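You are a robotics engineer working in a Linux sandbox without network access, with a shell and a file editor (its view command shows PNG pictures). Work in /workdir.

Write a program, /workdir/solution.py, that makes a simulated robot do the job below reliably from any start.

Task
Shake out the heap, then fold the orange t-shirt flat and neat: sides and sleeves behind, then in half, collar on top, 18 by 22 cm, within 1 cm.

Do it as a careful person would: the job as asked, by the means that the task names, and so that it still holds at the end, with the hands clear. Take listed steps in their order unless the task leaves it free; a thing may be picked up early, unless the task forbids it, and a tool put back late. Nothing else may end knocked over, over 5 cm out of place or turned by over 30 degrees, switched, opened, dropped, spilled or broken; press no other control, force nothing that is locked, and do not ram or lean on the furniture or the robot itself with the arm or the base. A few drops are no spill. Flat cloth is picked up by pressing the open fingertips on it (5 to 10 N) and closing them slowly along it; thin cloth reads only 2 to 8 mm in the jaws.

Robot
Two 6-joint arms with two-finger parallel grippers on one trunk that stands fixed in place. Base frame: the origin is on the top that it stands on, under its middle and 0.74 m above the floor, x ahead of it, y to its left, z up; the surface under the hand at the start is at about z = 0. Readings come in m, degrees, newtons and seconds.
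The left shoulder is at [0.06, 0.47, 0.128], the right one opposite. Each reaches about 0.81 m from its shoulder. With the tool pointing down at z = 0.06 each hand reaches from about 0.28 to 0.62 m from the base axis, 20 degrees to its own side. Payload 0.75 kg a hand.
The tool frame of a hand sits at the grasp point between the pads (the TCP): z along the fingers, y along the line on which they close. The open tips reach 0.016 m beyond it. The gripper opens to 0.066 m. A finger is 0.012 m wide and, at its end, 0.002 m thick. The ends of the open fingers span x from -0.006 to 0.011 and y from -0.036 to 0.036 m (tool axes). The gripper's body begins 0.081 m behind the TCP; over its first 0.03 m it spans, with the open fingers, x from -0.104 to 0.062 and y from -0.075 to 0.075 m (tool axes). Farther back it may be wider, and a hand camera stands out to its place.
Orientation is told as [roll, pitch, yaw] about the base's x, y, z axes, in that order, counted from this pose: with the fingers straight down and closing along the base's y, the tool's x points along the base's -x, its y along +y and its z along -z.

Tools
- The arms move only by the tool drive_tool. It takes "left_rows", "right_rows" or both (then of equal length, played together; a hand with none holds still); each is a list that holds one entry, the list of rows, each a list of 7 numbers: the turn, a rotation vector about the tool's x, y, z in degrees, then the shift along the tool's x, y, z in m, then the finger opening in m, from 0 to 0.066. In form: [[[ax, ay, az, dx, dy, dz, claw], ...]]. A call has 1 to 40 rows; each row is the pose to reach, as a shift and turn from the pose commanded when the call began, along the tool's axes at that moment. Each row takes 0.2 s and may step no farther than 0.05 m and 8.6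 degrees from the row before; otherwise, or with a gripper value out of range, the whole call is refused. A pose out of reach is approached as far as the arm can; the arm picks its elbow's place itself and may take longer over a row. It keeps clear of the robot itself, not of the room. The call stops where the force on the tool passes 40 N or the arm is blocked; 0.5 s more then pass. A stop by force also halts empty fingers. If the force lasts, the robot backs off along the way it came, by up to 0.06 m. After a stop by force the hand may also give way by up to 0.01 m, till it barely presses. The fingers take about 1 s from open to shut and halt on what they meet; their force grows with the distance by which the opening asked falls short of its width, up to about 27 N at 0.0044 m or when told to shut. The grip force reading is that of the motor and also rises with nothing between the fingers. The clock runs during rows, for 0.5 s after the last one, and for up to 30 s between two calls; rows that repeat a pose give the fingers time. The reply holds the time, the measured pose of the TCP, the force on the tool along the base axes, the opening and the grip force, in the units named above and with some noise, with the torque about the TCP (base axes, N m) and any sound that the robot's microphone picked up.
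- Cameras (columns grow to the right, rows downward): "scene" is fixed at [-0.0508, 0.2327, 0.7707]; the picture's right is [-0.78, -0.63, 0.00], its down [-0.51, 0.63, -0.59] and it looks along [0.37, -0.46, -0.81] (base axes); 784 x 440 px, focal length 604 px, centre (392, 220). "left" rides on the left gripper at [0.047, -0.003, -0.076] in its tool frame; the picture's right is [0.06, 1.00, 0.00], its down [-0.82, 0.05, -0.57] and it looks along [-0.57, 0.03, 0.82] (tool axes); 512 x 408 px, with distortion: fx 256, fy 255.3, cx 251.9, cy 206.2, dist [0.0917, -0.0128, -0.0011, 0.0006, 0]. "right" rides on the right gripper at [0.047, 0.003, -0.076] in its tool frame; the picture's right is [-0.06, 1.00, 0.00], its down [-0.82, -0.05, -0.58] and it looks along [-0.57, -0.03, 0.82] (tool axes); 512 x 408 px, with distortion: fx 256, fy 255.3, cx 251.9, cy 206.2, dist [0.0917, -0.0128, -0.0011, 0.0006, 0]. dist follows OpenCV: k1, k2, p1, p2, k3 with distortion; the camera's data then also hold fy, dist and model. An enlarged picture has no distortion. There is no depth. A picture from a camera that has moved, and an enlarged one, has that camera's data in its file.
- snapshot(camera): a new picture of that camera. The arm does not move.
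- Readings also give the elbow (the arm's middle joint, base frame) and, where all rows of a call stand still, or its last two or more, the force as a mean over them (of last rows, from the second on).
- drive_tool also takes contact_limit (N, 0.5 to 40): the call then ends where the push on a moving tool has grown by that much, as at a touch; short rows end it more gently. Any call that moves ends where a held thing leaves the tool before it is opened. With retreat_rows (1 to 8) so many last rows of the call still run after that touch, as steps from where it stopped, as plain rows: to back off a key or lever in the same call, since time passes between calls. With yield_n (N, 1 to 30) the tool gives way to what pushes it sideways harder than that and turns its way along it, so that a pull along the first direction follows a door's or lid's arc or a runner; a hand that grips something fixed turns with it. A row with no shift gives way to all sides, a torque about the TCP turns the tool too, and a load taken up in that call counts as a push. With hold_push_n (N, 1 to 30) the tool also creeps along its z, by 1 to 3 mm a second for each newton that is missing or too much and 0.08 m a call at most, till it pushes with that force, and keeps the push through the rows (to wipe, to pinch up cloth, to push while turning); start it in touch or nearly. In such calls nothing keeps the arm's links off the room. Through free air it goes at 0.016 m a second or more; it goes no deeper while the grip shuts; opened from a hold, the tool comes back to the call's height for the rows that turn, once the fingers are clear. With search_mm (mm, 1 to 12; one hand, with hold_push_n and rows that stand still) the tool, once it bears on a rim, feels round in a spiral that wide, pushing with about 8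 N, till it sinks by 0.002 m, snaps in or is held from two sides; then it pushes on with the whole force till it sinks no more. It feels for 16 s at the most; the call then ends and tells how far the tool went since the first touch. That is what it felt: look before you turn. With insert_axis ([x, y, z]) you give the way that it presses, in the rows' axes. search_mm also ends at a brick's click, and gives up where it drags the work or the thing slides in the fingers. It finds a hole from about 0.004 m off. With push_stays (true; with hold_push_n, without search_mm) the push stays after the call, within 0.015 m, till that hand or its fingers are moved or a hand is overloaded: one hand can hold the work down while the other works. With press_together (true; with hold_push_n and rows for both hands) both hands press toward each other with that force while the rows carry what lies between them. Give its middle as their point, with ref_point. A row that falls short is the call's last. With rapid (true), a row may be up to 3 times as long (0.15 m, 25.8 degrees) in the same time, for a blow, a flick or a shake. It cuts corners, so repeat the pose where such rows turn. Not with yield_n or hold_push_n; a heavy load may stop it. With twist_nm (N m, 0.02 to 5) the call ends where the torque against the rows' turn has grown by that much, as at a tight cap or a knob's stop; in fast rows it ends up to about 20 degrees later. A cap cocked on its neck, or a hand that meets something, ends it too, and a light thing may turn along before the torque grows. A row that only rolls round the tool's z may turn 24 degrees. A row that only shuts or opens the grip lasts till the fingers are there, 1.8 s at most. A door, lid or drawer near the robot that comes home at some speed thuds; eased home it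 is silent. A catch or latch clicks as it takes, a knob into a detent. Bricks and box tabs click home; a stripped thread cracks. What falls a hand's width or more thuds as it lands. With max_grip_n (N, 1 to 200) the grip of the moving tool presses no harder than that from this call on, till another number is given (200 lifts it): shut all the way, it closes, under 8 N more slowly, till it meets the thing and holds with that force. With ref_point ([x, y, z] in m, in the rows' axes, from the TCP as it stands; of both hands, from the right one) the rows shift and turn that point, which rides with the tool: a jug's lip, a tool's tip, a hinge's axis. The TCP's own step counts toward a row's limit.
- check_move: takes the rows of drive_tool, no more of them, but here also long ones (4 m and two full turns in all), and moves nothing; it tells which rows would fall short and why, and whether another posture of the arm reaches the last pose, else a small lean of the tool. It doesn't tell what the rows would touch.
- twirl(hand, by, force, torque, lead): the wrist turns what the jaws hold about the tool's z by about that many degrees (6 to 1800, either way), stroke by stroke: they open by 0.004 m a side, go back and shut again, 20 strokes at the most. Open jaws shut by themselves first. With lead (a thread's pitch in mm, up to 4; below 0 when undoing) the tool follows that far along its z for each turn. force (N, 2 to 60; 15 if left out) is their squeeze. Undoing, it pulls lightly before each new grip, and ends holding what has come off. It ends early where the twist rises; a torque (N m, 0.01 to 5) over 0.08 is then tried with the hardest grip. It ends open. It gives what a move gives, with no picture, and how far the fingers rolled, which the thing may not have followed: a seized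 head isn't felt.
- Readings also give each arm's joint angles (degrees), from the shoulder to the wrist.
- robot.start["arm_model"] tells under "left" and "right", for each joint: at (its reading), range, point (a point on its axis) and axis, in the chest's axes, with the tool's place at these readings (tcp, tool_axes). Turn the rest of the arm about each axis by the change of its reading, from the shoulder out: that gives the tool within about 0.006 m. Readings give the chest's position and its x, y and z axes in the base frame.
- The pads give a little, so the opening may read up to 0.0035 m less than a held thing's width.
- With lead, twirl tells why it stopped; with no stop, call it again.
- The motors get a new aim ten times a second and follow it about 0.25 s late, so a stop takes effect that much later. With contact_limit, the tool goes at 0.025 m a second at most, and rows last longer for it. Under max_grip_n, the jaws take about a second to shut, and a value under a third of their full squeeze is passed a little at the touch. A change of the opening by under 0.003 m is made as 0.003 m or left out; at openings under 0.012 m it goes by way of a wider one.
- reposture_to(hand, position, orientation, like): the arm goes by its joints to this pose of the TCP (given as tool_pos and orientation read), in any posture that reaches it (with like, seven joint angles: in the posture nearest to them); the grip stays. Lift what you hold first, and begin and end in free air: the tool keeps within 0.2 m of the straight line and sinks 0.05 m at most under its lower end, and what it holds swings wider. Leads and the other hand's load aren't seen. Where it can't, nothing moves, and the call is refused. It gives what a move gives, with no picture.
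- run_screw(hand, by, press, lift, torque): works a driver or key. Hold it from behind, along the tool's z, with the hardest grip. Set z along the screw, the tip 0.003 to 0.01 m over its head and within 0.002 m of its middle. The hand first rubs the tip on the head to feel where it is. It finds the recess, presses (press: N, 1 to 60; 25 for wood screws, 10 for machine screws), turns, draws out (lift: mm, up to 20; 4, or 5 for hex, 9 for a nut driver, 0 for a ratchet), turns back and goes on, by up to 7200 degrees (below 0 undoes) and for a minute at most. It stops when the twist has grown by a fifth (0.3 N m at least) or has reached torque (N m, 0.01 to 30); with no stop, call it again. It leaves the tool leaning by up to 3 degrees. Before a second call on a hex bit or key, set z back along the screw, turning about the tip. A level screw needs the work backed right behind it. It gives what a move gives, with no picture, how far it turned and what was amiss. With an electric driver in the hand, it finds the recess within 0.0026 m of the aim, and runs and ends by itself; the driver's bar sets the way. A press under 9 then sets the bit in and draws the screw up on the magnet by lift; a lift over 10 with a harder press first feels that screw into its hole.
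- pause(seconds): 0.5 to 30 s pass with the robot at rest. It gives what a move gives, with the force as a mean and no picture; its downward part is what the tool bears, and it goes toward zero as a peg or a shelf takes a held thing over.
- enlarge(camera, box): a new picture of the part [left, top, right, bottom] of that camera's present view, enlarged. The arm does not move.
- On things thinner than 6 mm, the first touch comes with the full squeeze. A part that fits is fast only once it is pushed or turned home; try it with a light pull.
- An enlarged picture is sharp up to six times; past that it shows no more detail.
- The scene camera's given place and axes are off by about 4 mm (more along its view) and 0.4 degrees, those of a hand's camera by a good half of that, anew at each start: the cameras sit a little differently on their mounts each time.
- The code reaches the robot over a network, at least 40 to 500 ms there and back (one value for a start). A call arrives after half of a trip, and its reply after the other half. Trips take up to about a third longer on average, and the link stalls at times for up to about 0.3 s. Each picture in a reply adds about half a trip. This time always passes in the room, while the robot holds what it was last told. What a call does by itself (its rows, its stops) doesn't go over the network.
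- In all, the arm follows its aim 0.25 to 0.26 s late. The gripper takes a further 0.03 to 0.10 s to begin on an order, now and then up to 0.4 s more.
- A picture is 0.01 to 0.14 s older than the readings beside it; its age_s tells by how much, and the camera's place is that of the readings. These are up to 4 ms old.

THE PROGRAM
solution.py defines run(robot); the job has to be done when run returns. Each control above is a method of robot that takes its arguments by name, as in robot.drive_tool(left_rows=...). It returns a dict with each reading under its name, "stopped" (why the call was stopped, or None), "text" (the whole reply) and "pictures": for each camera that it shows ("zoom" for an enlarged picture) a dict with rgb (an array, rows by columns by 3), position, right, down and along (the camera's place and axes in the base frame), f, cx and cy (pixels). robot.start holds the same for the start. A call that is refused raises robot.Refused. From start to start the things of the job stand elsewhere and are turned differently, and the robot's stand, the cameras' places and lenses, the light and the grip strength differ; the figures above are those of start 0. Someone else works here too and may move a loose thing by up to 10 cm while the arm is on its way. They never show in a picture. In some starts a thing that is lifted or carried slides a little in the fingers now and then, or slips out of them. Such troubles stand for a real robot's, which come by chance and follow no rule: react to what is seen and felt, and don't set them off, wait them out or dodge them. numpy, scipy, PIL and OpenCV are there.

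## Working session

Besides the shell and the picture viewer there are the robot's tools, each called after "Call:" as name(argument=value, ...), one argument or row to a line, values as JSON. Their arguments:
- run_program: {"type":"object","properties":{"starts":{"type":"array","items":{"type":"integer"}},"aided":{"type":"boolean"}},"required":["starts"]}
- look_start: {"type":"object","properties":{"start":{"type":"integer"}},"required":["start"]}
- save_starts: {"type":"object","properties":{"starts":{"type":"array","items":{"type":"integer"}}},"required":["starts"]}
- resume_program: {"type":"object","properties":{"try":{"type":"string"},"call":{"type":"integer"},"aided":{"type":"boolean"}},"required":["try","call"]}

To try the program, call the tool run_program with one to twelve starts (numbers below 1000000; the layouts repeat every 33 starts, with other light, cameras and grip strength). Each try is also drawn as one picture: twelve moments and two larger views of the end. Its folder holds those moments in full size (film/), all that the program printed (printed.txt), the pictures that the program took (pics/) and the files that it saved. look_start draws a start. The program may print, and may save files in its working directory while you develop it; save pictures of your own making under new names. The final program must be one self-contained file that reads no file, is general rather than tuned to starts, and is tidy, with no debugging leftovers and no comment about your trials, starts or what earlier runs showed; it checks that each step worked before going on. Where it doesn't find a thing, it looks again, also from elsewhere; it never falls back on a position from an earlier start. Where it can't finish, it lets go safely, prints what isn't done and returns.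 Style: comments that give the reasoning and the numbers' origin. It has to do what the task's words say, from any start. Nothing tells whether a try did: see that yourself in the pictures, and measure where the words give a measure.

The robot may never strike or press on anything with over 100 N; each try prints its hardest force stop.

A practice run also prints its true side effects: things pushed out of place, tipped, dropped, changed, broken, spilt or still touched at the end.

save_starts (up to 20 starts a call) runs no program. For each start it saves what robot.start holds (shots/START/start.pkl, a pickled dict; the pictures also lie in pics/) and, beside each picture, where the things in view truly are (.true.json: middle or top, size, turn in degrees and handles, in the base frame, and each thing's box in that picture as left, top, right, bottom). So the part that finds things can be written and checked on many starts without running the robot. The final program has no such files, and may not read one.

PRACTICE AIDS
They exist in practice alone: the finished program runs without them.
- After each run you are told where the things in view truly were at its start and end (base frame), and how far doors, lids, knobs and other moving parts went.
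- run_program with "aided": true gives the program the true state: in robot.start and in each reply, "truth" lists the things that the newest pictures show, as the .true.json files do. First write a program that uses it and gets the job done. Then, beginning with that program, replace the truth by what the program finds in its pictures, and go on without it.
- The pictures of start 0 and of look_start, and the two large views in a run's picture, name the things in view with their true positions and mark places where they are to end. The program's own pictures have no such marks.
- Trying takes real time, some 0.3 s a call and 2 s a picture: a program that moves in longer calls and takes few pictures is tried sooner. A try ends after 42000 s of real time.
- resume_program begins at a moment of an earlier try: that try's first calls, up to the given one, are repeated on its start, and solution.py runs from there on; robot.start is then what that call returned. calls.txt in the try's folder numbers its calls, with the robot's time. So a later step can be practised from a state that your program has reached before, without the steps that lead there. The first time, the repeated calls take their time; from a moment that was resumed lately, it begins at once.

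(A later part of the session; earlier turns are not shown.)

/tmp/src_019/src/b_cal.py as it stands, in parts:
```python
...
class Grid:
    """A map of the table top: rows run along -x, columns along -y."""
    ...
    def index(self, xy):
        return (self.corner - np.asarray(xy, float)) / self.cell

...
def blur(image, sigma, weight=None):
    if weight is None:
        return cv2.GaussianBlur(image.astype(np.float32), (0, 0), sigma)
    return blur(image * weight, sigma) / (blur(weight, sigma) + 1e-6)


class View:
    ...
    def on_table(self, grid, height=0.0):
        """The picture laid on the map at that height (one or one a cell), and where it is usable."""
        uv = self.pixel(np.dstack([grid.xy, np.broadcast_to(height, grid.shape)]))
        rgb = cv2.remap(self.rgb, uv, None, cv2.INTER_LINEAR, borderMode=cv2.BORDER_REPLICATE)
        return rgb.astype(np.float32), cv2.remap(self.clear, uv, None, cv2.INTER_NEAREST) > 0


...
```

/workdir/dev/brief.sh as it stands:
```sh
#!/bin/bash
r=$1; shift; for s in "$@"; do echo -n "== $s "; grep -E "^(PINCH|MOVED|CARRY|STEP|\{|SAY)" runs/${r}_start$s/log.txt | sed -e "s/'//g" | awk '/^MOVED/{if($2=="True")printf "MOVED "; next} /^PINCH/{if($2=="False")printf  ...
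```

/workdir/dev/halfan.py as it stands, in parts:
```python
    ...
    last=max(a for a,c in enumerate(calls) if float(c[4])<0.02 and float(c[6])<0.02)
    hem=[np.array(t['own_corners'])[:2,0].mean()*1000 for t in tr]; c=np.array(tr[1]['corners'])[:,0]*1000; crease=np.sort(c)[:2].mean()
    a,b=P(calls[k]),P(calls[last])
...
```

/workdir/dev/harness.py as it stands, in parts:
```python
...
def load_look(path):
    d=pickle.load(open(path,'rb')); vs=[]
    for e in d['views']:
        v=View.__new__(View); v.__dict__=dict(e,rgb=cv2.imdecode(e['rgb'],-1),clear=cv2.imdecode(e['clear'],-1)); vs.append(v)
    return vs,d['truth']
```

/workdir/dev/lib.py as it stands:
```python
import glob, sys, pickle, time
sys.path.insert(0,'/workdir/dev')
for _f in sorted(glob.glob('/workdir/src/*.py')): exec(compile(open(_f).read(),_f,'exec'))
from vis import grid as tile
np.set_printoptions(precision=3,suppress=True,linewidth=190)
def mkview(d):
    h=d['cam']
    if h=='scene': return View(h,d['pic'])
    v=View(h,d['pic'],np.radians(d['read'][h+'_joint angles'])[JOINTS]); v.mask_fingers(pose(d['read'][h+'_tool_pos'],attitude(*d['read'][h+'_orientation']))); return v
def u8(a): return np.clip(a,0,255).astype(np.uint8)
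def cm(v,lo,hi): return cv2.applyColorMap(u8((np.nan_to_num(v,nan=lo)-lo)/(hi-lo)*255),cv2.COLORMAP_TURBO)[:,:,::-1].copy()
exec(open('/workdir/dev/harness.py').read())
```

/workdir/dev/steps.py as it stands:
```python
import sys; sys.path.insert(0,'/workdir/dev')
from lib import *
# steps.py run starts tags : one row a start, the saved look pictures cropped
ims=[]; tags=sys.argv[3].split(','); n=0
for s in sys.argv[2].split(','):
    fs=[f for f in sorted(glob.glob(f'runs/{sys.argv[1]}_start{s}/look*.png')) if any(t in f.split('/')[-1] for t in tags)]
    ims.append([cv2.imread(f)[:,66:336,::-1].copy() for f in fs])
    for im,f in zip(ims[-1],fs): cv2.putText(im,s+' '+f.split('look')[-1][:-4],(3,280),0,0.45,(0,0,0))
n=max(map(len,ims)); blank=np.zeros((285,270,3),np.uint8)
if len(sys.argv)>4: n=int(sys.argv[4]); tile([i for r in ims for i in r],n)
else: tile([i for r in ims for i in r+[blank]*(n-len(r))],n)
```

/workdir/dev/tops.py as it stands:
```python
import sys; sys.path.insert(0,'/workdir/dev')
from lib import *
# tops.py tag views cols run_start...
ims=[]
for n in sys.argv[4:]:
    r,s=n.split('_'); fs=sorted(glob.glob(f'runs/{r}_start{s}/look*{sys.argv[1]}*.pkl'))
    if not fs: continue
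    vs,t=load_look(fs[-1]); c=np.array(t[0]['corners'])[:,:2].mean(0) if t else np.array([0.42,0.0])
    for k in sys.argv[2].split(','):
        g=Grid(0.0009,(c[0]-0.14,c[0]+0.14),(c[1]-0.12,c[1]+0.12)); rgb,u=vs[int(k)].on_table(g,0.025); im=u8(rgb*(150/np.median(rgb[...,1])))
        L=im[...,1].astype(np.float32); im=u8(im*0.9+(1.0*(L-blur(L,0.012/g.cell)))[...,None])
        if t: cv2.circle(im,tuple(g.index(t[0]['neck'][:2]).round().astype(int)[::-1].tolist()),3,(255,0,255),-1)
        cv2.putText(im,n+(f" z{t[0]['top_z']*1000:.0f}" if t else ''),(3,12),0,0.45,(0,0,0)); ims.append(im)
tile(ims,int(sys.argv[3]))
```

Call:
run_program(
  starts=[36,37,38,39,40,41,42,43,45,46,47,48],
  aided=true,
)

```text
start 36: the program ran to its end; ended at 372 s after 224 calls; force stops 0; side effects: none; picture: runs/021_start36/film.png
truly, at the start (base frame, m): orange t-shirt middle [0.303, 0.026, 0.032], its own corners (two of the hem, then the upper outer ends) [[0.227, 0.002, 0.001], [0.295, 0.027, 0.001], [0.375, -0.058, 0.001], [0.23, 0.087, 0.001]], the middle of its top edge [0.389, 0.024, 0.005], 21% lying open
truly, at the end (base frame, m): orange t-shirt middle [0.406, 0.007, 0.015], its own corners (two of the hem, then the upper outer ends) [[0.511, 0.054, 0.009], [0.518, -0.05, 0.022], [0.372, 0.008, 0.005], [0.397, 0.029, 0.005]], the middle of its top edge [0.491, -0.016, 0.007], 28% lying open
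The shirt is folded to 19.2 by 21.4 cm.
Not done: that is more than 1 cm off 18 by 22 cm.

start 37: the program ran to its end; ended at 317 s after 184 calls; force stops 0; side effects: none; picture: runs/021_start37/film.png
truly, at the start (base frame, m): orange t-shirt middle [0.304, -0.003, 0.032], its own corners (two of the hem, then the upper outer ends) [[0.225, -0.01, 0.001], [0.297, 0.001, 0.001], [0.356, -0.1, 0.001], [0.247, 0.073, 0.001]], the middle of its top edge [0.388, -0.023, 0.005], 21% lying open
truly, at the end (base frame, m): orange t-shirt middle [0.169, 0.076, 0.01], its own corners (two of the hem, then the upper outer ends) [[0.36, 0.175, 0.007], [0.261, -0.13, 0.005], [0.118, -0.128, 0.01], [0.215, 0.289, 0.015]], the middle of its top edge [0.114, 0.092, 0.011], 54% lying open
Not done: the shirt does not open flat, so it is not folded.

start 38: the program ran to its end; ended at 451 s after 242 calls; force stops 0; side effects: none; picture: runs/021_start38/film.png
truly, at the start (base frame, m): orange t-shirt middle [0.22, 0.104, 0.032], its own corners (two of the hem, then the upper outer ends) [[0.144, 0.127, 0.001], [0.215, 0.109, 0.001], [0.232, -0.006, 0.001], [0.195, 0.195, 0.001]], the middle of its top edge [0.291, 0.054, 0.005], 20% lying open
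truly, at the end (base frame, m): orange t-shirt middle [0.44, 0.007, 0.016], its own corners (two of the hem, then the upper outer ends) [[0.549, 0.029, 0.013], [0.532, -0.027, 0.018], [0.44, -0.045, 0.009], [0.417, 0.023, 0.018]], the middle of its top edge [0.538, 0.011, 0.012], 25% lying open
The shirt is folded to 19.6 by 23.1 cm.
Not done: that is more than 1 cm off 18 by 22 cm.

start 39: the program ran to its end; ended at 338 s after 240 calls; force stops 0; side effects: none; picture: runs/021_start39/film.png
truly, at the start (base frame, m): orange t-shirt middle [0.315, -0.018, 0.032], its own corners (two of the hem, then the upper outer ends) [[0.236, -0.023, 0.001], [0.308, -0.014, 0.001], [0.365, -0.116, 0.001], [0.259, 0.059, 0.001]], the middle of its top edge [0.399, -0.04, 0.005], 20% lying open
truly, at the end (base frame, m): orange t-shirt middle [0.402, 0.01, 0.015], its own corners (two of the hem, then the upper outer ends) [[0.505, 0.051, 0.02], [0.516, -0.028, 0.018], [0.376, 0.02, 0.005], [0.407, -0.008, 0.017]], the middle of its top edge [0.49, -0.011, 0.016], 28% lying open
The shirt is folded to 18.7 by 20.8 cm.
Not done: that is more than 1 cm off 18 by 22 cm.

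start 40: the program ran to its end; ended at 365 s after 224 calls; force stops 0; side effects: none; picture: runs/021_start40/film.png
truly, at the start (base frame, m): orange t-shirt middle [0.313, 0.021, 0.032], its own corners (two of the hem, then the upper outer ends) [[0.236, 0.004, 0.001], [0.306, 0.023, 0.001], [0.378, -0.069, 0.001], [0.247, 0.088, 0.001]], the middle of its top edge [0.4, 0.011, 0.005], 20% lying open
truly, at the end (base frame, m): orange t-shirt middle [0.416, 0.007, 0.015], its own corners (two of the hem, then the upper outer ends) [[0.523, 0.044, 0.015], [0.542, -0.035, 0.017], [0.381, 0.017, 0.013], [0.411, 0.021, 0.009]], the middle of its top edge [0.488, -0.016, 0.013], 28% lying open
The shirt is folded to 18.6 by 21.4 cm.

start 41: the program ran to its end; ended at 326 s after 224 calls; force stops 0; side effects: none; picture: runs/021_start41/film.png
truly, at the start (base frame, m): orange t-shirt middle [0.336, 0.028, 0.032], its own corners (two of the hem, then the upper outer ends) [[0.257, 0.04, 0.001], [0.33, 0.033, 0.001], [0.365, -0.078, 0.001], [0.297, 0.115, 0.001]], the middle of its top edge [0.413, -0.01, 0.005], 21% lying open
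truly, at the end (base frame, m): orange t-shirt middle [0.409, 0.014, 0.016], its own corners (two of the hem, then the upper outer ends) [[0.517, 0.053, 0.016], [0.524, -0.002, 0.016], [0.388, 0.016, 0.016], [0.401, 0.021, 0.017]], the middle of its top edge [0.49, -0.007, 0.017], 27% lying open
The shirt is folded to 17.6 by 21.0 cm.

start 42: the program ran to its end; ended at 344 s after 224 calls; force stops 0; side effects: none; picture: runs/021_start42/film.png
truly, at the start (base frame, m): orange t-shirt middle [0.279, 0.018, 0.032], its own corners (two of the hem, then the upper outer ends) [[0.2, 0.021, 0.001], [0.273, 0.022, 0.001], [0.318, -0.085, 0.001], [0.232, 0.1, 0.001]], the middle of its top edge [0.36, -0.013, 0.005], 21% lying open
truly, at the end (base frame, m): orange t-shirt middle [0.406, 0.011, 0.015], its own corners (two of the hem, then the upper outer ends) [[0.505, 0.061, 0.011], [0.513, -0.028, 0.018], [0.376, -0.002, 0.011], [0.411, 0.022, 0.005]], the middle of its top edge [0.494, -0.01, 0.011], 27% lying open
The shirt is folded to 18.9 by 20.6 cm.
Not done: that is more than 1 cm off 18 by 22 cm.

start 43: the program ran to its end; ended at 321 s after 224 calls; force stops 0; side effects: none; picture: runs/021_start43/film.png
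truly, at the start (base frame, m): orange t-shirt middle [0.337, 0.076, 0.032], its own corners (two of the hem, then the upper outer ends) [[0.263, 0.046, 0.001], [0.329, 0.077, 0.001], [0.415, -0.002, 0.001], [0.26, 0.131, 0.001]], the middle of its top edge [0.424, 0.081, 0.005], 21% lying open
truly, at the end (base frame, m): orange t-shirt middle [0.422, -0.001, 0.015], its own corners (two of the hem, then the upper outer ends) [[0.534, 0.046, 0.012], [0.538, -0.021, 0.018], [0.407, -0.003, 0.007], [0.412, -0.009, 0.029]], the middle of its top edge [0.5, -0.006, 0.006], 27% lying open
The shirt is folded to 18.1 by 21.5 cm.

start 45: the program ran to its end; ended at 337 s after 224 calls; force stops 0; side effects: none; picture: runs/021_start45/film.png
truly, at the start (base frame, m): orange t-shirt middle [0.194, -0.088, 0.032], its own corners (two of the hem, then the upper outer ends) [[0.115, -0.089, 0.001], [0.188, -0.084, 0.001], [0.24, -0.189, 0.001], [0.142, -0.009, 0.001]], the middle of its top edge [0.277, -0.114, 0.005], 21% lying open
truly, at the end (base frame, m): orange t-shirt middle [0.409, 0.0, 0.015], its own corners (two of the hem, then the upper outer ends) [[0.521, 0.035, 0.015], [0.52, -0.033, 0.02], [0.392, -0.001, 0.009], [0.39, 0.022, 0.011]], the middle of its top edge [0.49, -0.003, 0.006], 26% lying open
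The shirt is folded to 17.5 by 21.7 cm.

start 46: the program ran to its end; ended at 373 s after 224 calls; force stops 0; side effects: none; picture: runs/021_start46/film.png
truly, at the start (base frame, m): orange t-shirt middle [0.33, 0.01, 0.032], its own corners (two of the hem, then the upper outer ends) [[0.256, 0.038, 0.001], [0.326, 0.016, 0.001], [0.336, -0.1, 0.001], [0.311, 0.103, 0.001]], the middle of its top edge [0.398, -0.044, 0.005], 21% lying open
truly, at the end (base frame, m): orange t-shirt middle [0.405, 0.004, 0.016], its own corners (two of the hem, then the upper outer ends) [[0.516, 0.048, 0.019], [0.514, -0.047, 0.034], [0.383, 0.003, 0.011], [0.384, 0.036, 0.009]], the middle of its top edge [0.462, 0.002, 0.041], 25% lying open
The shirt is folded to 17.7 by 21.1 cm.

start 47: the program ran to its end; ended at 340 s after 245 calls; force stops 0; side effects: none; picture: runs/021_start47/film.png
truly, at the start (base frame, m): orange t-shirt middle [0.261, -0.063, 0.032], its own corners (two of the hem, then the upper outer ends) [[0.187, -0.035, 0.001], [0.257, -0.057, 0.001], [0.266, -0.173, 0.001], [0.243, 0.03, 0.001]], the middle of its top edge [0.329, -0.118, 0.005], 21% lying open
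truly, at the end (base frame, m): orange t-shirt middle [0.396, 0.01, 0.015], its own corners (two of the hem, then the upper outer ends) [[0.51, 0.045, 0.01], [0.5, -0.03, 0.014], [0.368, -0.002, 0.01], [0.391, 0.025, 0.011]], the middle of its top edge [0.476, -0.014, 0.007], 27% lying open
The shirt is folded to 19.0 by 20.8 cm.
Not done: that is more than 1 cm off 18 by 22 cm.

start 48: the program ran to its end; ended at 400 s after 224 calls; force stops 0; side effects: none; picture: runs/021_start48/film.png
truly, at the start (base frame, m): orange t-shirt middle [0.194, 0.081, 0.032], its own corners (two of the hem, then the upper outer ends) [[0.123, 0.045, 0.001], [0.186, 0.081, 0.001], [0.279, 0.01, 0.001], [0.113, 0.129, 0.001]], the middle of its top edge [0.28, 0.094, 0.005], 21% lying open
truly, at the end (base frame, m): orange t-shirt middle [0.405, 0.012, 0.016], its own corners (two of the hem, then the upper outer ends) [[0.517, 0.056, 0.011], [0.516, -0.023, 0.016], [0.382, 0.015, 0.012], [0.412, -0.018, 0.025]], the middle of its top edge [0.433, -0.016, 0.045], 27% lying open
The shirt is folded to 19.1 by 21.0 cm.
Not done: that is more than 1 cm off 18 by 22 cm.
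```

```bash
cd /workdir; S="36 37 38 39 40 41 42 43 45 46 47 48"; python3 dev/edges.py 021 $S; bash dev/brief.sh 021 $S; python3 dev/halfan.py $(for s in $S; do echo 021_$s; done); rm -f /tmp/m.png; python3 dev/steps.py 021 36,38,39,40,41,42,43,45,46,47,48 half,end 6
```

```text
 36 first  63  65  71  77  79  81  76  76  82  86 z35 | strip 162 159 161 165 169 169 167 169 175 177 z37 | end 195 192 189 185 183 len 207 206 211 213 216 true 211 194 201 175 z51
 37
 38 first  72  77  83  82  83  81  82  79  81  82 z38 | strip 171 167 169 167 169 165 165 163 169 169 z39 | end 192 172 173 174 169 len 224 224 228 226 225 true 175 204 163 197 z42
 39 first  77  85  89  89  91  91  85  84  92  96 z39 | strip 161 169 171 175 177 176 173 173 183 187 z52 | end 183 190 187 183 183 len 207 202 203 203 213 true 205 187 201 178 z53
 40 first  67  75  83  81  86  89  81  80  83  78 z38 | strip 165 167 167 167 167 173 169 169 171 167 z47 | end 187 187 185 177 183 len 205 205 207 211 215 true 214 189 196 173 z42
 41 first  93  93  93  93  93  91  90  94  97  98 z36 | strip 169 170 170 169 169 167 161 165 173 175 z51 | end 177 177 175 175 171 len 207 203 207 205 211 true 206 175 205 166 z54
 42 first  89  85  87  85  83  81  82  85  96  97 z38 | strip 176 173 175 175 173 176 169 171 183 184 z48 | end 189 189 191 187 181 len 193 189 199 205 213 true 208 189 188 179 z54
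 43 first  89  89  89  89  89  91  90  92  95  92 z41 | strip 175 175 174 173 173 176 169 171 177 167 z51 | end 178 182 180 175 176 len 220 208 210 207 209 true 200 183 215 175 z46
 45 first  70  75  81  79  79  79  76  79  88  89 z40 | strip 151 159 167 167 167 169 167 169 181 177 z40 | end 168 174 173 173 173 len 212 214 218 216 216 true 212 172 206 165 z43
 46 first  59  75  78  77  75  75  71  76  84  88 z40 | strip 159 155 163 162 162 161 163 165 171 172 z41 | end 172 172 177 178 174 len 204 205 210 206 213 true 204 171 197 163 z60
 47 first  67  73  85  91  91  93  86  83  84  88 z34 | strip 177 173 175 174 168 172 168 168 176 187 z44 | end 188 184 191 188 183 len 201 207 209 205 209 true 189 193 174 205 z49
 48 first  89  97  95  99  99 101  96  94  98  94 z26 | strip 169 175 177 171 161 164 162 162 164 162 z43 | end 189 192 192 186 181 len 201 202 208 206 214 true 188 200 174 210 z64
== 36 SH(.073 .229 [.388,-.045] 37.6°) O(.157 .304 [.545,-.025] 2.7°) C(.157 .424 [.535,-.021] 4.2°) S(.158 .405 [.514,-.038] 7.6°) H(.157 .433 [.478,.004] 1.5°) Fl(.156 .438 [.531,-.002] 2.1°) Fr(.115 .439 [.528,-.032] .0°) HALF(.081 .433 [.525,.002] .7°) end(.094 .214 [.525,.002] 2.2°) RECT [.196 .218]
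== 37 SH(.073 .232 [.369,-.091] 5.2°) O(.156 .303 [.535,-.015] 8.3°) SH(.162 .327 [.412,.088] -2.3°) O(.158 .321 [.563,.01] -.4°) SH(.158 .250 [.396,.02] -2.2°) O(.157 .284 [.512,.019] 9.9°) fail(.166 .229 [.314,.033] 9.0°) RECT [.241 .45]
== 38 SH(.081 .208 [.287,.035] 46.0°) O(.158 .309 [.544,-.026] 7.0°) C(.158 .432 [.524,-.018] 6.2°) S(.158 .402 [.501,-.012] 6.0°) H(.156 .427 [.479,.006] -.0°) Fl(.159 .449 [.545,.004] -.7°) Fr(.119 .451 [.55,-.026] -2.0°) HALF(.084 .451 [.551,.005] .1°) end(.086 .232 [.573,-.002] 3.5°) RECT [.216 .236]
== 39 SH(.074 .232 [.389,-.108] 5.1°) O(.157 .304 [.542,-.023] 6.4°) C(.157 .424 [.532,-.02] 7.4°) S(.159 .402 [.519,-.024] 9.2°) H(.158 .435 [.495,-.005] 2.4°) Fl(.156 .434 [.529,-0.] -.6°) Fr(.123 .439 [.53,-.027] .4°) HALF(.086 .436 [.529,.014] -1.8°) end(.093 .210 [.518,.011] -.5°) RECT [.189 .213]
== 40 SH(.074 .233 [.393,-.062] 41.5°) O(.158 .304 [.542,-.028] 3.0°) C(.157 .427 [.525,-.026] 3.9°) S(.157 .389 [.486,-.036] 7.8°) H(.158 .428 [.475,-.017] 4.5°) Fl(.156 .429 [.527,-.001] 1.0°) Fr(.119 .438 [.529,-.031] 1.3°) HALF(.083 .437 [.53,.003] .4°) end(.092 .211 [.535,.005] -1.1°) RECT [.188 .219]
== 41 SH(.077 .211 [.431,-.021] 35.1°) O(.157 .298 [.54,-.023] 1.3°) C(.157 .421 [.532,-.015] 1.1°) S(.158 .410 [.518,-.006] .7°) H(.158 .425 [.505,-.004] .2°) Fl(.159 .428 [.531,-.005] -.5°) Fr(.125 .428 [.531,-.031] -1.6°) HALF(.084 .426 [.528,.007] 2.7°) end(.087 .211 [.536,.017] .3°) RECT [.178 .214]
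== 42 SH(.074 .234 [.349,-.077] 55.5°) O(.158 .302 [.539,-.023] 4.1°) C(.158 .424 [.529,-.023] 4.8°) S(.159 .402 [.509,-.014] 4.1°) H(.159 .427 [.487,.004] -.6°) Fl(.159 .426 [.527,.001] .3°) Fr(.122 .431 [.531,-.025] -1.4°) HALF(.087 .428 [.531,.006] 1.8°) end(.094 .204 [.521,.015] .3°) RECT [.19 .214]
== 43 SH(.076 .234 [.426,.009] 35.1°) O(.157 .298 [.543,-.019] 2.4°) C(.157 .421 [.526,-.026] 4.0°) S(.157 .402 [.508,-.025] 4.9°) H(.158 .429 [.483,-.007] 2.5°) Fl(.157 .432 [.531,-.007] .4°) Fr(.124 .430 [.53,-.032] -1.0°) HALF(.086 .429 [.527,.003] -1.9°) end(.089 .217 [.537,.008] -4.5°) RECT [.184 .22]
== 45 SH(.073 .231 [.262,-.179] 53.4°) O(.157 .297 [.54,-.017] .9°) C(.158 .421 [.518,-.004] .1°) S(.158 .403 [.505,-.006] .9°) H(.158 .430 [.491,.003] -.6°) Fl(.156 .428 [.527,.004] .2°) Fr(.118 .430 [.528,-.025] -1.1°) HALF(.082 .432 [.529,.007] -.8°) end(.087 .218 [.532,.009] -3.1°) RECT [.176 .219]
== 46 SH(.079 .210 [.403,-.056] 46.5°) O(.158 .317 [.539,-.03] 11.3°) C(.158 .424 [.522,-.036] 14.0°) S(.160 .417 [.51,-.041] 16.0°) H(.160 .424 [.473,.006] 2.1°) Fl(.157 .424 [.529,.001] .6°) Fr(.117 .429 [.528,-.031] -2.4°) HALF(.080 .428 [.527,.008] -2.6°) end(.088 .215 [.525,.013] -6.1°) RECT [.179 .216]
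== 47 SH(.079 .209 [.342,-.129] 46.3°) O(.156 .304 [.548,-.024] 5.5°) C(.157 .430 [.543,-.016] 4.3°) S(.157 .410 [.526,-.011] 4.3°) H(.157 .439 [.508,-.007] 1.1°) Fl(.156 .439 [.529,-.003] .2°) Fr(.120 .440 [.526,-.036] .9°) HALF(.087 .437 [.523,-.012] 7.3°) end(.094 .208 [.521,-.005] 6.5°) RECT [.192 .21]
== 48 SH(.074 .230 [.29,.026] 28.7°) O(.158 .298 [.538,-.026] 1.8°) C(.159 .423 [.527,-.014] .4°) S(.159 .418 [.521,-.02] 1.7°) H(.159 .431 [.503,-.008] 1.8°) Fl(.158 .432 [.526,.001] -.6°) Fr(.127 .433 [.529,-.028] .1°) HALF(.086 .429 [.523,.006] 4.2°) end(.094 .210 [.524,.002] 4.6°) RECT [.194 .214]
021_36 hem 514->514 (+0) neck0 108 neck1 491 crease 314 len 200 pinch x 134 127 z 9 8 land x 447 451 z 42 40 mid 290 crease-mid 25 w 4.9/3.8 4.7/3.6
021_38 hem 527->540 (+14) neck0 113 neck1 538 crease 343 len 198 pinch x 131 138 z 7 6 land x 498 487 z 40 39 mid 314 crease-mid 29 w 4.6/7.0 4.4/6.5
021_39 hem 520->510 (-9) neck0 107 neck1 490 crease 309 len 201 pinch x 141 127 z 7 7 land x 440 462 z 39 39 mid 293 crease-mid 16 w 5.5/7.0 4.6/5.2
021_40 hem 526->532 (+7) neck0 116 neck1 488 crease 328 len 204 pinch x 139 133 z 7 8 land x 451 458 z 40 41 mid 295 crease-mid 33 w 3.8/4.2 3.8/3.8
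021_41 hem 513->520 (+8) neck0 105 neck1 490 crease 318 len 202 pinch x 147 130 z 7 7 land x 445 451 z 39 39 mid 293 crease-mid 25 w 4.4/6.7 4.4/3.9
021_42 hem 518->509 (-9) neck0 108 neck1 494 crease 314 len 196 pinch x 146 130 z 6 8 land x 448 458 z 40 40 mid 296 crease-mid 18 w 4.3/4.6 4.3/4.0
021_43 hem 527->536 (+9) neck0 118 neck1 500 crease 332 len 204 pinch x 139 127 z 7 7 land x 439 458 z 41 40 mid 291 crease-mid 41 w 4.3/4.3 4.3/4.0
021_45 hem 516->520 (+4) neck0 107 neck1 490 crease 314 len 206 pinch x 143 133 z 7 8 land x 442 458 z 39 39 mid 294 crease-mid 20 w 4.6/6.2 4.4/5.7
021_46 hem 516->515 (-2) neck0 115 neck1 462 crease 318 len 197 pinch x 140 133 z 9 6 land x 437 455 z 39 39 mid 291 crease-mid 27 w 4.0/4.0 4.0/3.7
021_47 hem 506->505 (-1) neck0 95 neck1 476 crease 308 len 196 pinch x 131 123 z 7 8 land x 457 436 z 39 40 mid 287 crease-mid 22 w 3.7/6.2 3.5/5.0
021_48 hem 516->516 (+0) neck0 109 neck1 433 crease 316 len 200 pinch x 140 129 z 7 8 land x 447 439 z 39 39 mid 288 crease-mid 28 w 3.5/4.0 3.5/4.0
```

View /tmp/m.png

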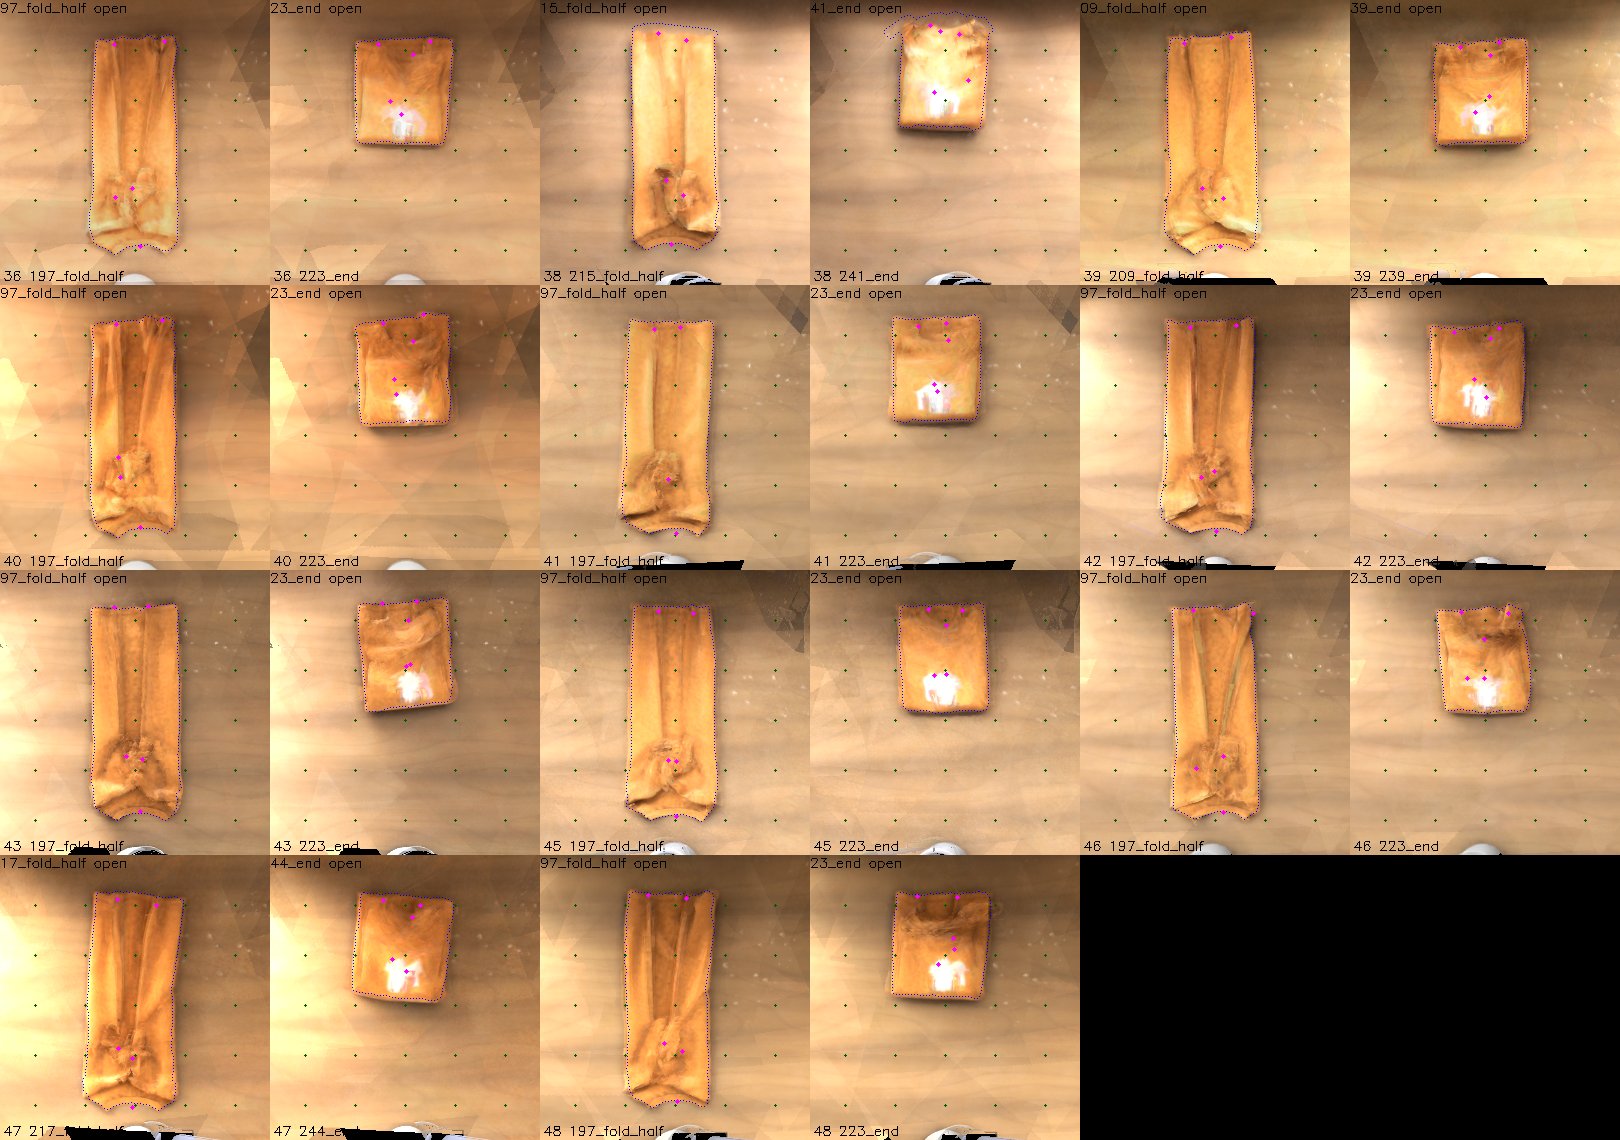

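```bash
cd /workdir; rm -f /tmp/m.png; python3 dev/steps.py 021 37 _ 7; cp /tmp/m.png /tmp/a.png; rm /tmp/m.png; python3 dev/tops.py end 5 6 021_36 021_38 021_39 021_40 021_41 021_42 021_43 021_45 021_46 021_47 021_48; sed -n '/STEP open_collar/,/STEP shake/p' runs/021_start37/log.txt | head -48 | cut -c1-130 | grep -v reposture
```

```text
STEP open_collar half 0.156 len 0.303 crooked 0.004 at [ 0.535 -0.015] turn 8.3 over 0.075 0.087 size [0.404 0.297] white 0 rect [
EDGES [154 157 157 155 153 152 206 231   0   0] [156 158 156 155 157 199 235 -38   0   0] top [299 298 293 294 293] hem [ 3  0 -3 
#45 drive_tool rows=7 {} t=79.5 real=14/875 stopped=None
    l tips [198.739 301.572 335.253] off [ 3.1 -1.9 -3.2] F [3.9, -3.3, 4.9] w 0.066 0.1 lag [ 0.3 -0.7 -0.2 -0.   0.3  0.4]
    r tips [ 190.802 -300.969  337.408] off [ 3.   3.4 -2.5] F [4.8, 3.5, 4.6] w 0.0657 0.1 lag [-0.1 -1.1  0.3  0.2 -0.   0.1]
#46 drive_tool rows=10 {} t=82.3 real=6/881 stopped=None
    l tips [333.944 120.034  83.402] off [-2.6  0.1 -3.5] F [-0.6, -1.7, 3.5] w 0.0459 0.0 lag [-0.4 -0.3 -0.2  0.4 -0.1 -0.2]
#47 drive_tool rows=10 {} t=85.0 real=6/886 stopped=None
    r tips [335.842 -97.036  83.088] off [-0.4 -4.8 -3.8] F [1.3, 0.2, 3.1] w 0.0456 0.0 lag [ 0.2 -0.  -0.6  0.3 -0.3 -0.3]
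#48 drive_tool rows=3 {} t=86.4 real=3/890 stopped=None
    l tips [334.524 120.597  31.624] off [-2.1  0.6 -3.3] F [1.1, -1.9, 3.7] w 0.0459 0.0 lag [-0.3 -0.3 -0.2  0.5  0.  -0.5]
    r tips [335.913 -94.514  31.264] off [-0.4 -2.3 -3.7] F [0.0, 1.2, 2.2] w 0.0456 0.0 lag [ 0.2 -0.3 -0.2 -0.2 -0.1  0.2]
#49 drive_tool rows=1 {} t=87.3 real=12/902 stopped=None
    l tips [335.526 119.709  13.022] off [-3.1  0.4 -3.2] F [0.7, -1.7, 3.2] w 0.0459 0.1 lag [-0.5 -0.2 -0.3  0.5  0.1 -0.7]
    r tips [336.953 -93.903  12.641] off [ 0.3 -3.9 -4. ] F [0.3, -0.2, 2.6] w 0.0456 0.1 lag [ 0.3 -0.2 -0.3  0.2 -0.1 -0.4]
#50 drive_tool rows=1 {} t=88.3 real=35/937 stopped=None
    l tips [336.155 118.201   9.196] off [-3.5 -1.3 -1. ] F [-0.9, -1.2, 7.5] w 0.0462 0.7 lag [-0.5 -0.  -0.2  0.3  0.  -0.6]
    r tips [336.735 -93.022   8.157] off [ 0.7 -4.7 -2.7] F [-0.3, -2.5, 4.9] w 0.0456 0.0 lag [ 0.4 -0.1 -0.2  0.3 -0.4 -0.3]
MOVED False 
#52 drive_tool rows=7 {'max_grip_n': 25} t=92.2 real=140/1089 stopped=None
    l tips [336.068 118.212   7.844] off [-3.6 -1.3 -2.3] F [-2.2, 1.2, 4.4] w 0.0036 22.8 lag [-0.3 -0.2 -0.2 -0.5  0.1  0.4]
    r tips [334.722 -91.483   6.814] off [-1.3 -3.1 -4.1] F [-1.9, -3.0, 3.2] w 0.0021 23.1 lag [-0.  -0.3 -0.3  0.5 -0.2 -0.2]
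PINCH True [0.0036, 0.0021]
#53 drive_tool rows=3 {} t=93.5 real=41/1129 stopped=None
    l tips [316.529 127.798  41.111] off [ -2.4   4.8 -14.6] F [3.6, -1.8, -3.6] w 0.0036 23.1 lag [ 0.3 -1.4 -0.8 -0.3  0.4  0.5]
    r tips [312.576 -96.78   42.591] off [ -2.9  -7.1 -19.3] F [0.7, 0.5, -4.9] w 0.0021 23.3 lag [ 0.2 -1.6 -1.2  0.   0.4  0.5]
#54 drive_tool rows=4 {} t=95.1 real=42/1172 stopped=None
    l tips [257.578 136.427  71.022] off [ 0.2  2.6 -9. ] F [6.4, -5.5, -1.2] w 0.0036 23.1 lag [ 0.4 -1.3 -0.1 -0.2 -0.2  0.5]
    r tips [240.958 -85.321  68.873] off [ -1.9  -4.5 -11.1] F [4.2, 7.2, -1.7] w 0.0021 22.5 lag [ 0.1 -1.1 -0.3  0.1 -0.4 -0. ]
#55 drive_tool rows=6 {} t=97.1 real=53/1224 stopped=None
    l tips [175.968 151.219  21.558] off [ 1.4  2.9 -6.5] F [4.7, -7.1, -1.7] w 0.0036 22.4 lag [ 0.4 -1.1  0.1  0.2 -0.1  0.2]
    r tips [146.336 -71.269  27.431] off [ 1.1 -2.4 -2.3] F [1.3, 0.8, 3.4] w 0.0021 23.0 lag [ 0.2 -0.1 -0.2 -0.1  0.   0.5]
#56 drive_tool rows=1 {} t=98.1 real=25/1249 stopped=None
    l tips [161.251 150.182  17.899] off [ 2.2  2.2 -6.6] F [4.1, -6.0, -1.4] w 0.0036 23.0 lag [ 0.5 -1.2  0.2  0.  -0.1  0.3]
    r tips [127.271 -66.226  17.261] off [-0.2 -1.8 -3. ] F [0.7, 1.1, 3.4] w 0.0021 23.2 lag [ 0.  -0.3 -0.   0.2 -0.4 -0.2]
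#57 drive_tool rows=1 {} t=99.8 real=40/1289 stopped=None
    l tips [160.989 150.254  17.705] off [ 1.9  2.3 -6.7] F [0.5, 0.7, 1.4] w 0.0297 0.0 lag [ 0.4 -1.2 -0.   0.   0.1  0.2]
    r tips [126.916 -66.737  16.281] off [-0.5 -2.3 -4. ] F [-1.3, 1.5, 3.1] w 0.03 0.1 lag [-0.1 -0.4 -0.2 -0.1 -0.  -0.2]
#58 drive_tool rows=3 {} t=101.2 real=26/1315 stopped=None
    l tips [158.579 153.765 101.401] off [ -0.5   5.8 -13.1] F [1.3, 1.0, -5.2] w 0.0297 0.0 lag [ 0.2 -1.1 -1.2 -0.   0.4  0.4]
    r tips [126.175 -70.747  95.13 ] off [ -1.3  -6.3 -15.2] F [0.9, -0.1, -3.7] w 0.03 0.1 lag [-0.1 -1.2 -1.1  0.1  0.1 -0.1]
CARRY True 
#59 drive_tool rows=9 {} t=103.8 real=6/1321 stopped=None
    l tips [194.919 300.196 329.993] off [-0.8 -3.3 -8.5] F [-0.2, 0.5, -4.7] w 0.0657 0.1 lag [-0.5 -0.6 -1.4 -0.1  0.6  0.2]
    r tips [ 189.277 -301.004  331.352] off [ 1.4  3.4 -8.5] F [-1.2, 1.1, -4.3] w 0.066 0.1 lag [-0.2 -0.9 -1.2 -0.1  0.6 -0.3]
#63 drive_tool rows=11 {} t=107.7 real=8/1333 stopped=None
    l tips [195.067 138.76  358.895] off [ 1.7  1.8 -7.2] F [-2.4, 6.7, -7.1] w 0.0657 0.0 lag [ 0.2 -0.1 -1.   0.4 -0.1  0.2]
    r tips [ 192.587 -141.539  362.946] off [ 3.3 -0.8 -7.3] F [-3.9, -6.7, -6.9] w 0.066 0.0 lag [ 0.5 -0.6 -0.8 -0.1 -0.3  0.7]
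```

View /tmp/a.png

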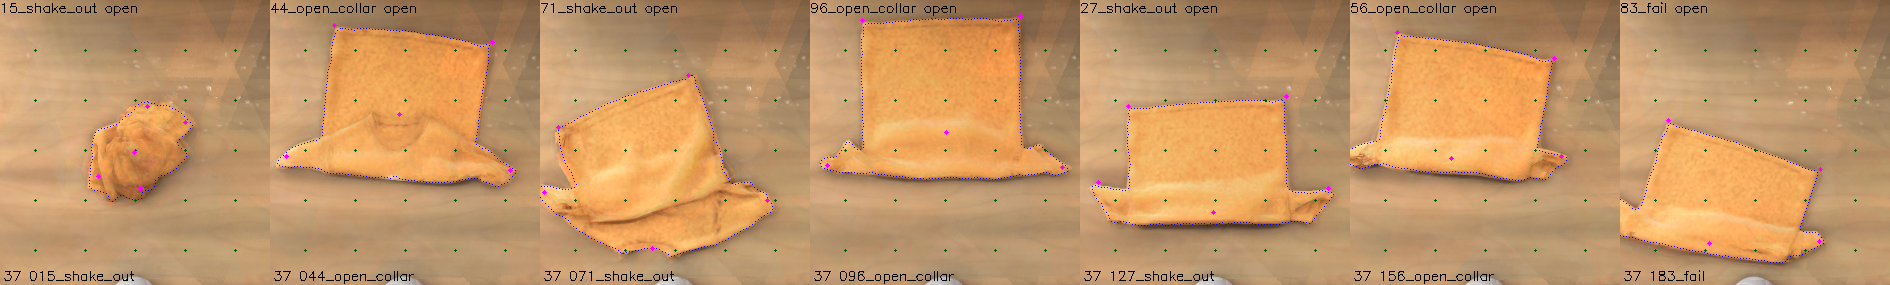

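View /tmp/m.png

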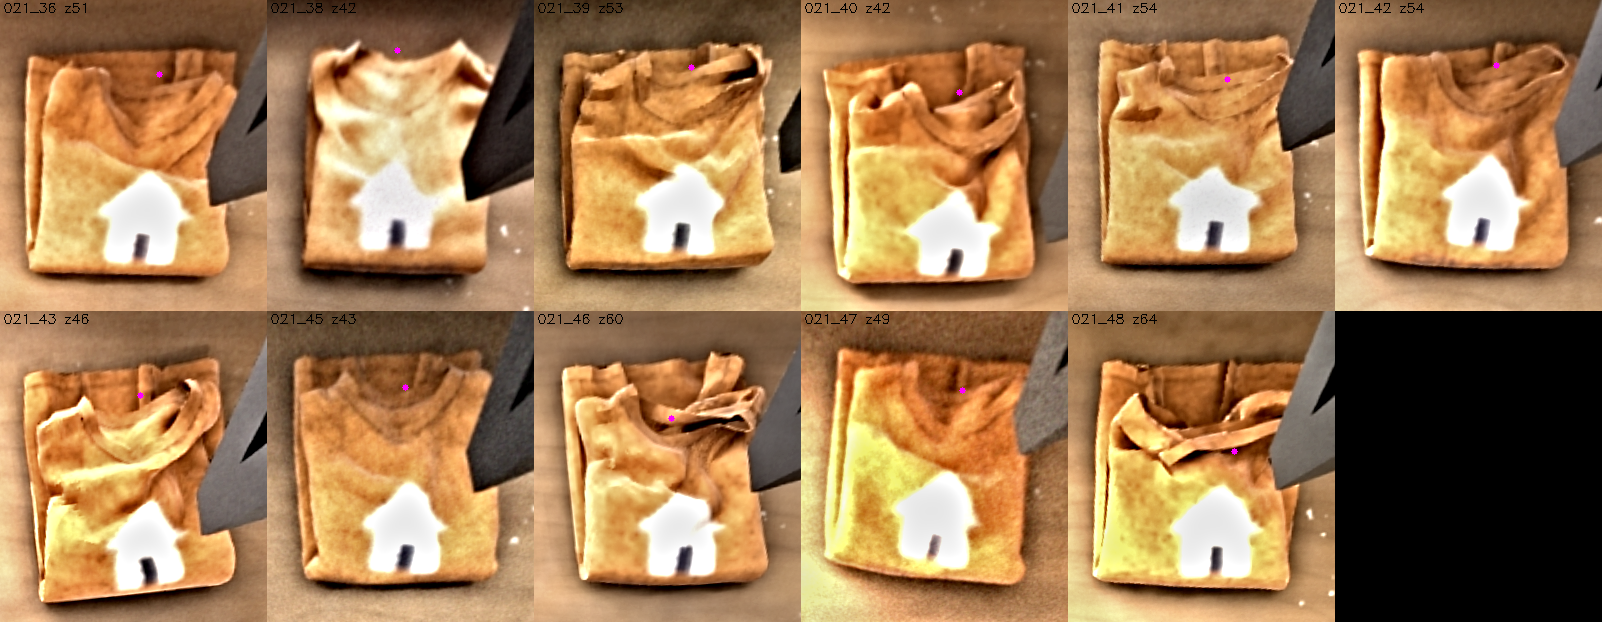

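```bash
cd /workdir; cat > dev/hemview.py <<'EOF'
import sys; sys.path.insert(0,'/workdir/dev')
from lib import *
# hemview.py tag view cols x0 x1 y0 y1 run_start...
ims=[]; x0,x1,y0,y1=map(float,sys.argv[4:8]); cols=int(sys.argv[3])
for n in sys.argv[8:]:
    r,s=n.split('_'); fs=sorted(glob.glob(f'runs/{r}_start{s}/look*{sys.argv[1]}*.pkl'))
    if not fs: continue
    vs,t=load_look(fs[-1])
    for k in sys.argv[2].split(','):
        g=Grid((y1-y0)*cols/1600,(x0,x1),(y0,y1)); rgb,u=vs[int(k)].on_table(g,0.008); im=u8(rgb*(140/np.median(rgb[...,1])))
        L=im[...,1].astype(np.float32); im=u8(im*0.9+(1.0*(L-blur(L,0.012/g.cell)))[...,None])
        if t:
            for m in t[0]['own_corners']: cv2.circle(im,tuple(g.index(m[:2]).round().astype(int)[::-1].tolist()),3,(255,0,255),-1)
        for y in np.arange(-0.2,0.2,0.05): cv2.circle(im,tuple(g.index((x1-0.005,y)).round().astype(int)[::-1].tolist()),2,(0,90,0),-1)
        cv2.putText(im,n,(3,24),0,0.45,(0,0,0)); ims.append(im)
tile(ims,cols)
EOF
rm -f /tmp/m.png; python3 dev/hemview.py sider 5 8 0.08 0.56 -0.03 0.13 021_36 021_46 021_40 021_47 021_45 021_43 021_41 021_48; cp /tmp/m.png /tmp/a.png; rm /tmp/m.png;  python3 dev/hemview.py half 6 8 0.08 0.56 -0.11 0.11 021_36 021_46 021_40 021_47 021_45 021_43 021_41 021_48; python3 -c "
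import cv2,numpy as np
a,b=cv2.imread('/tmp/a.png'),cv2.imread('/tmp/m.png'); w=min(a.shape[1],b.shape[1]); cv2.imwrite('/tmp/m.png',np.vstack([a[:,:w],b[:,:w]]))"
```

```text
(no output)
```

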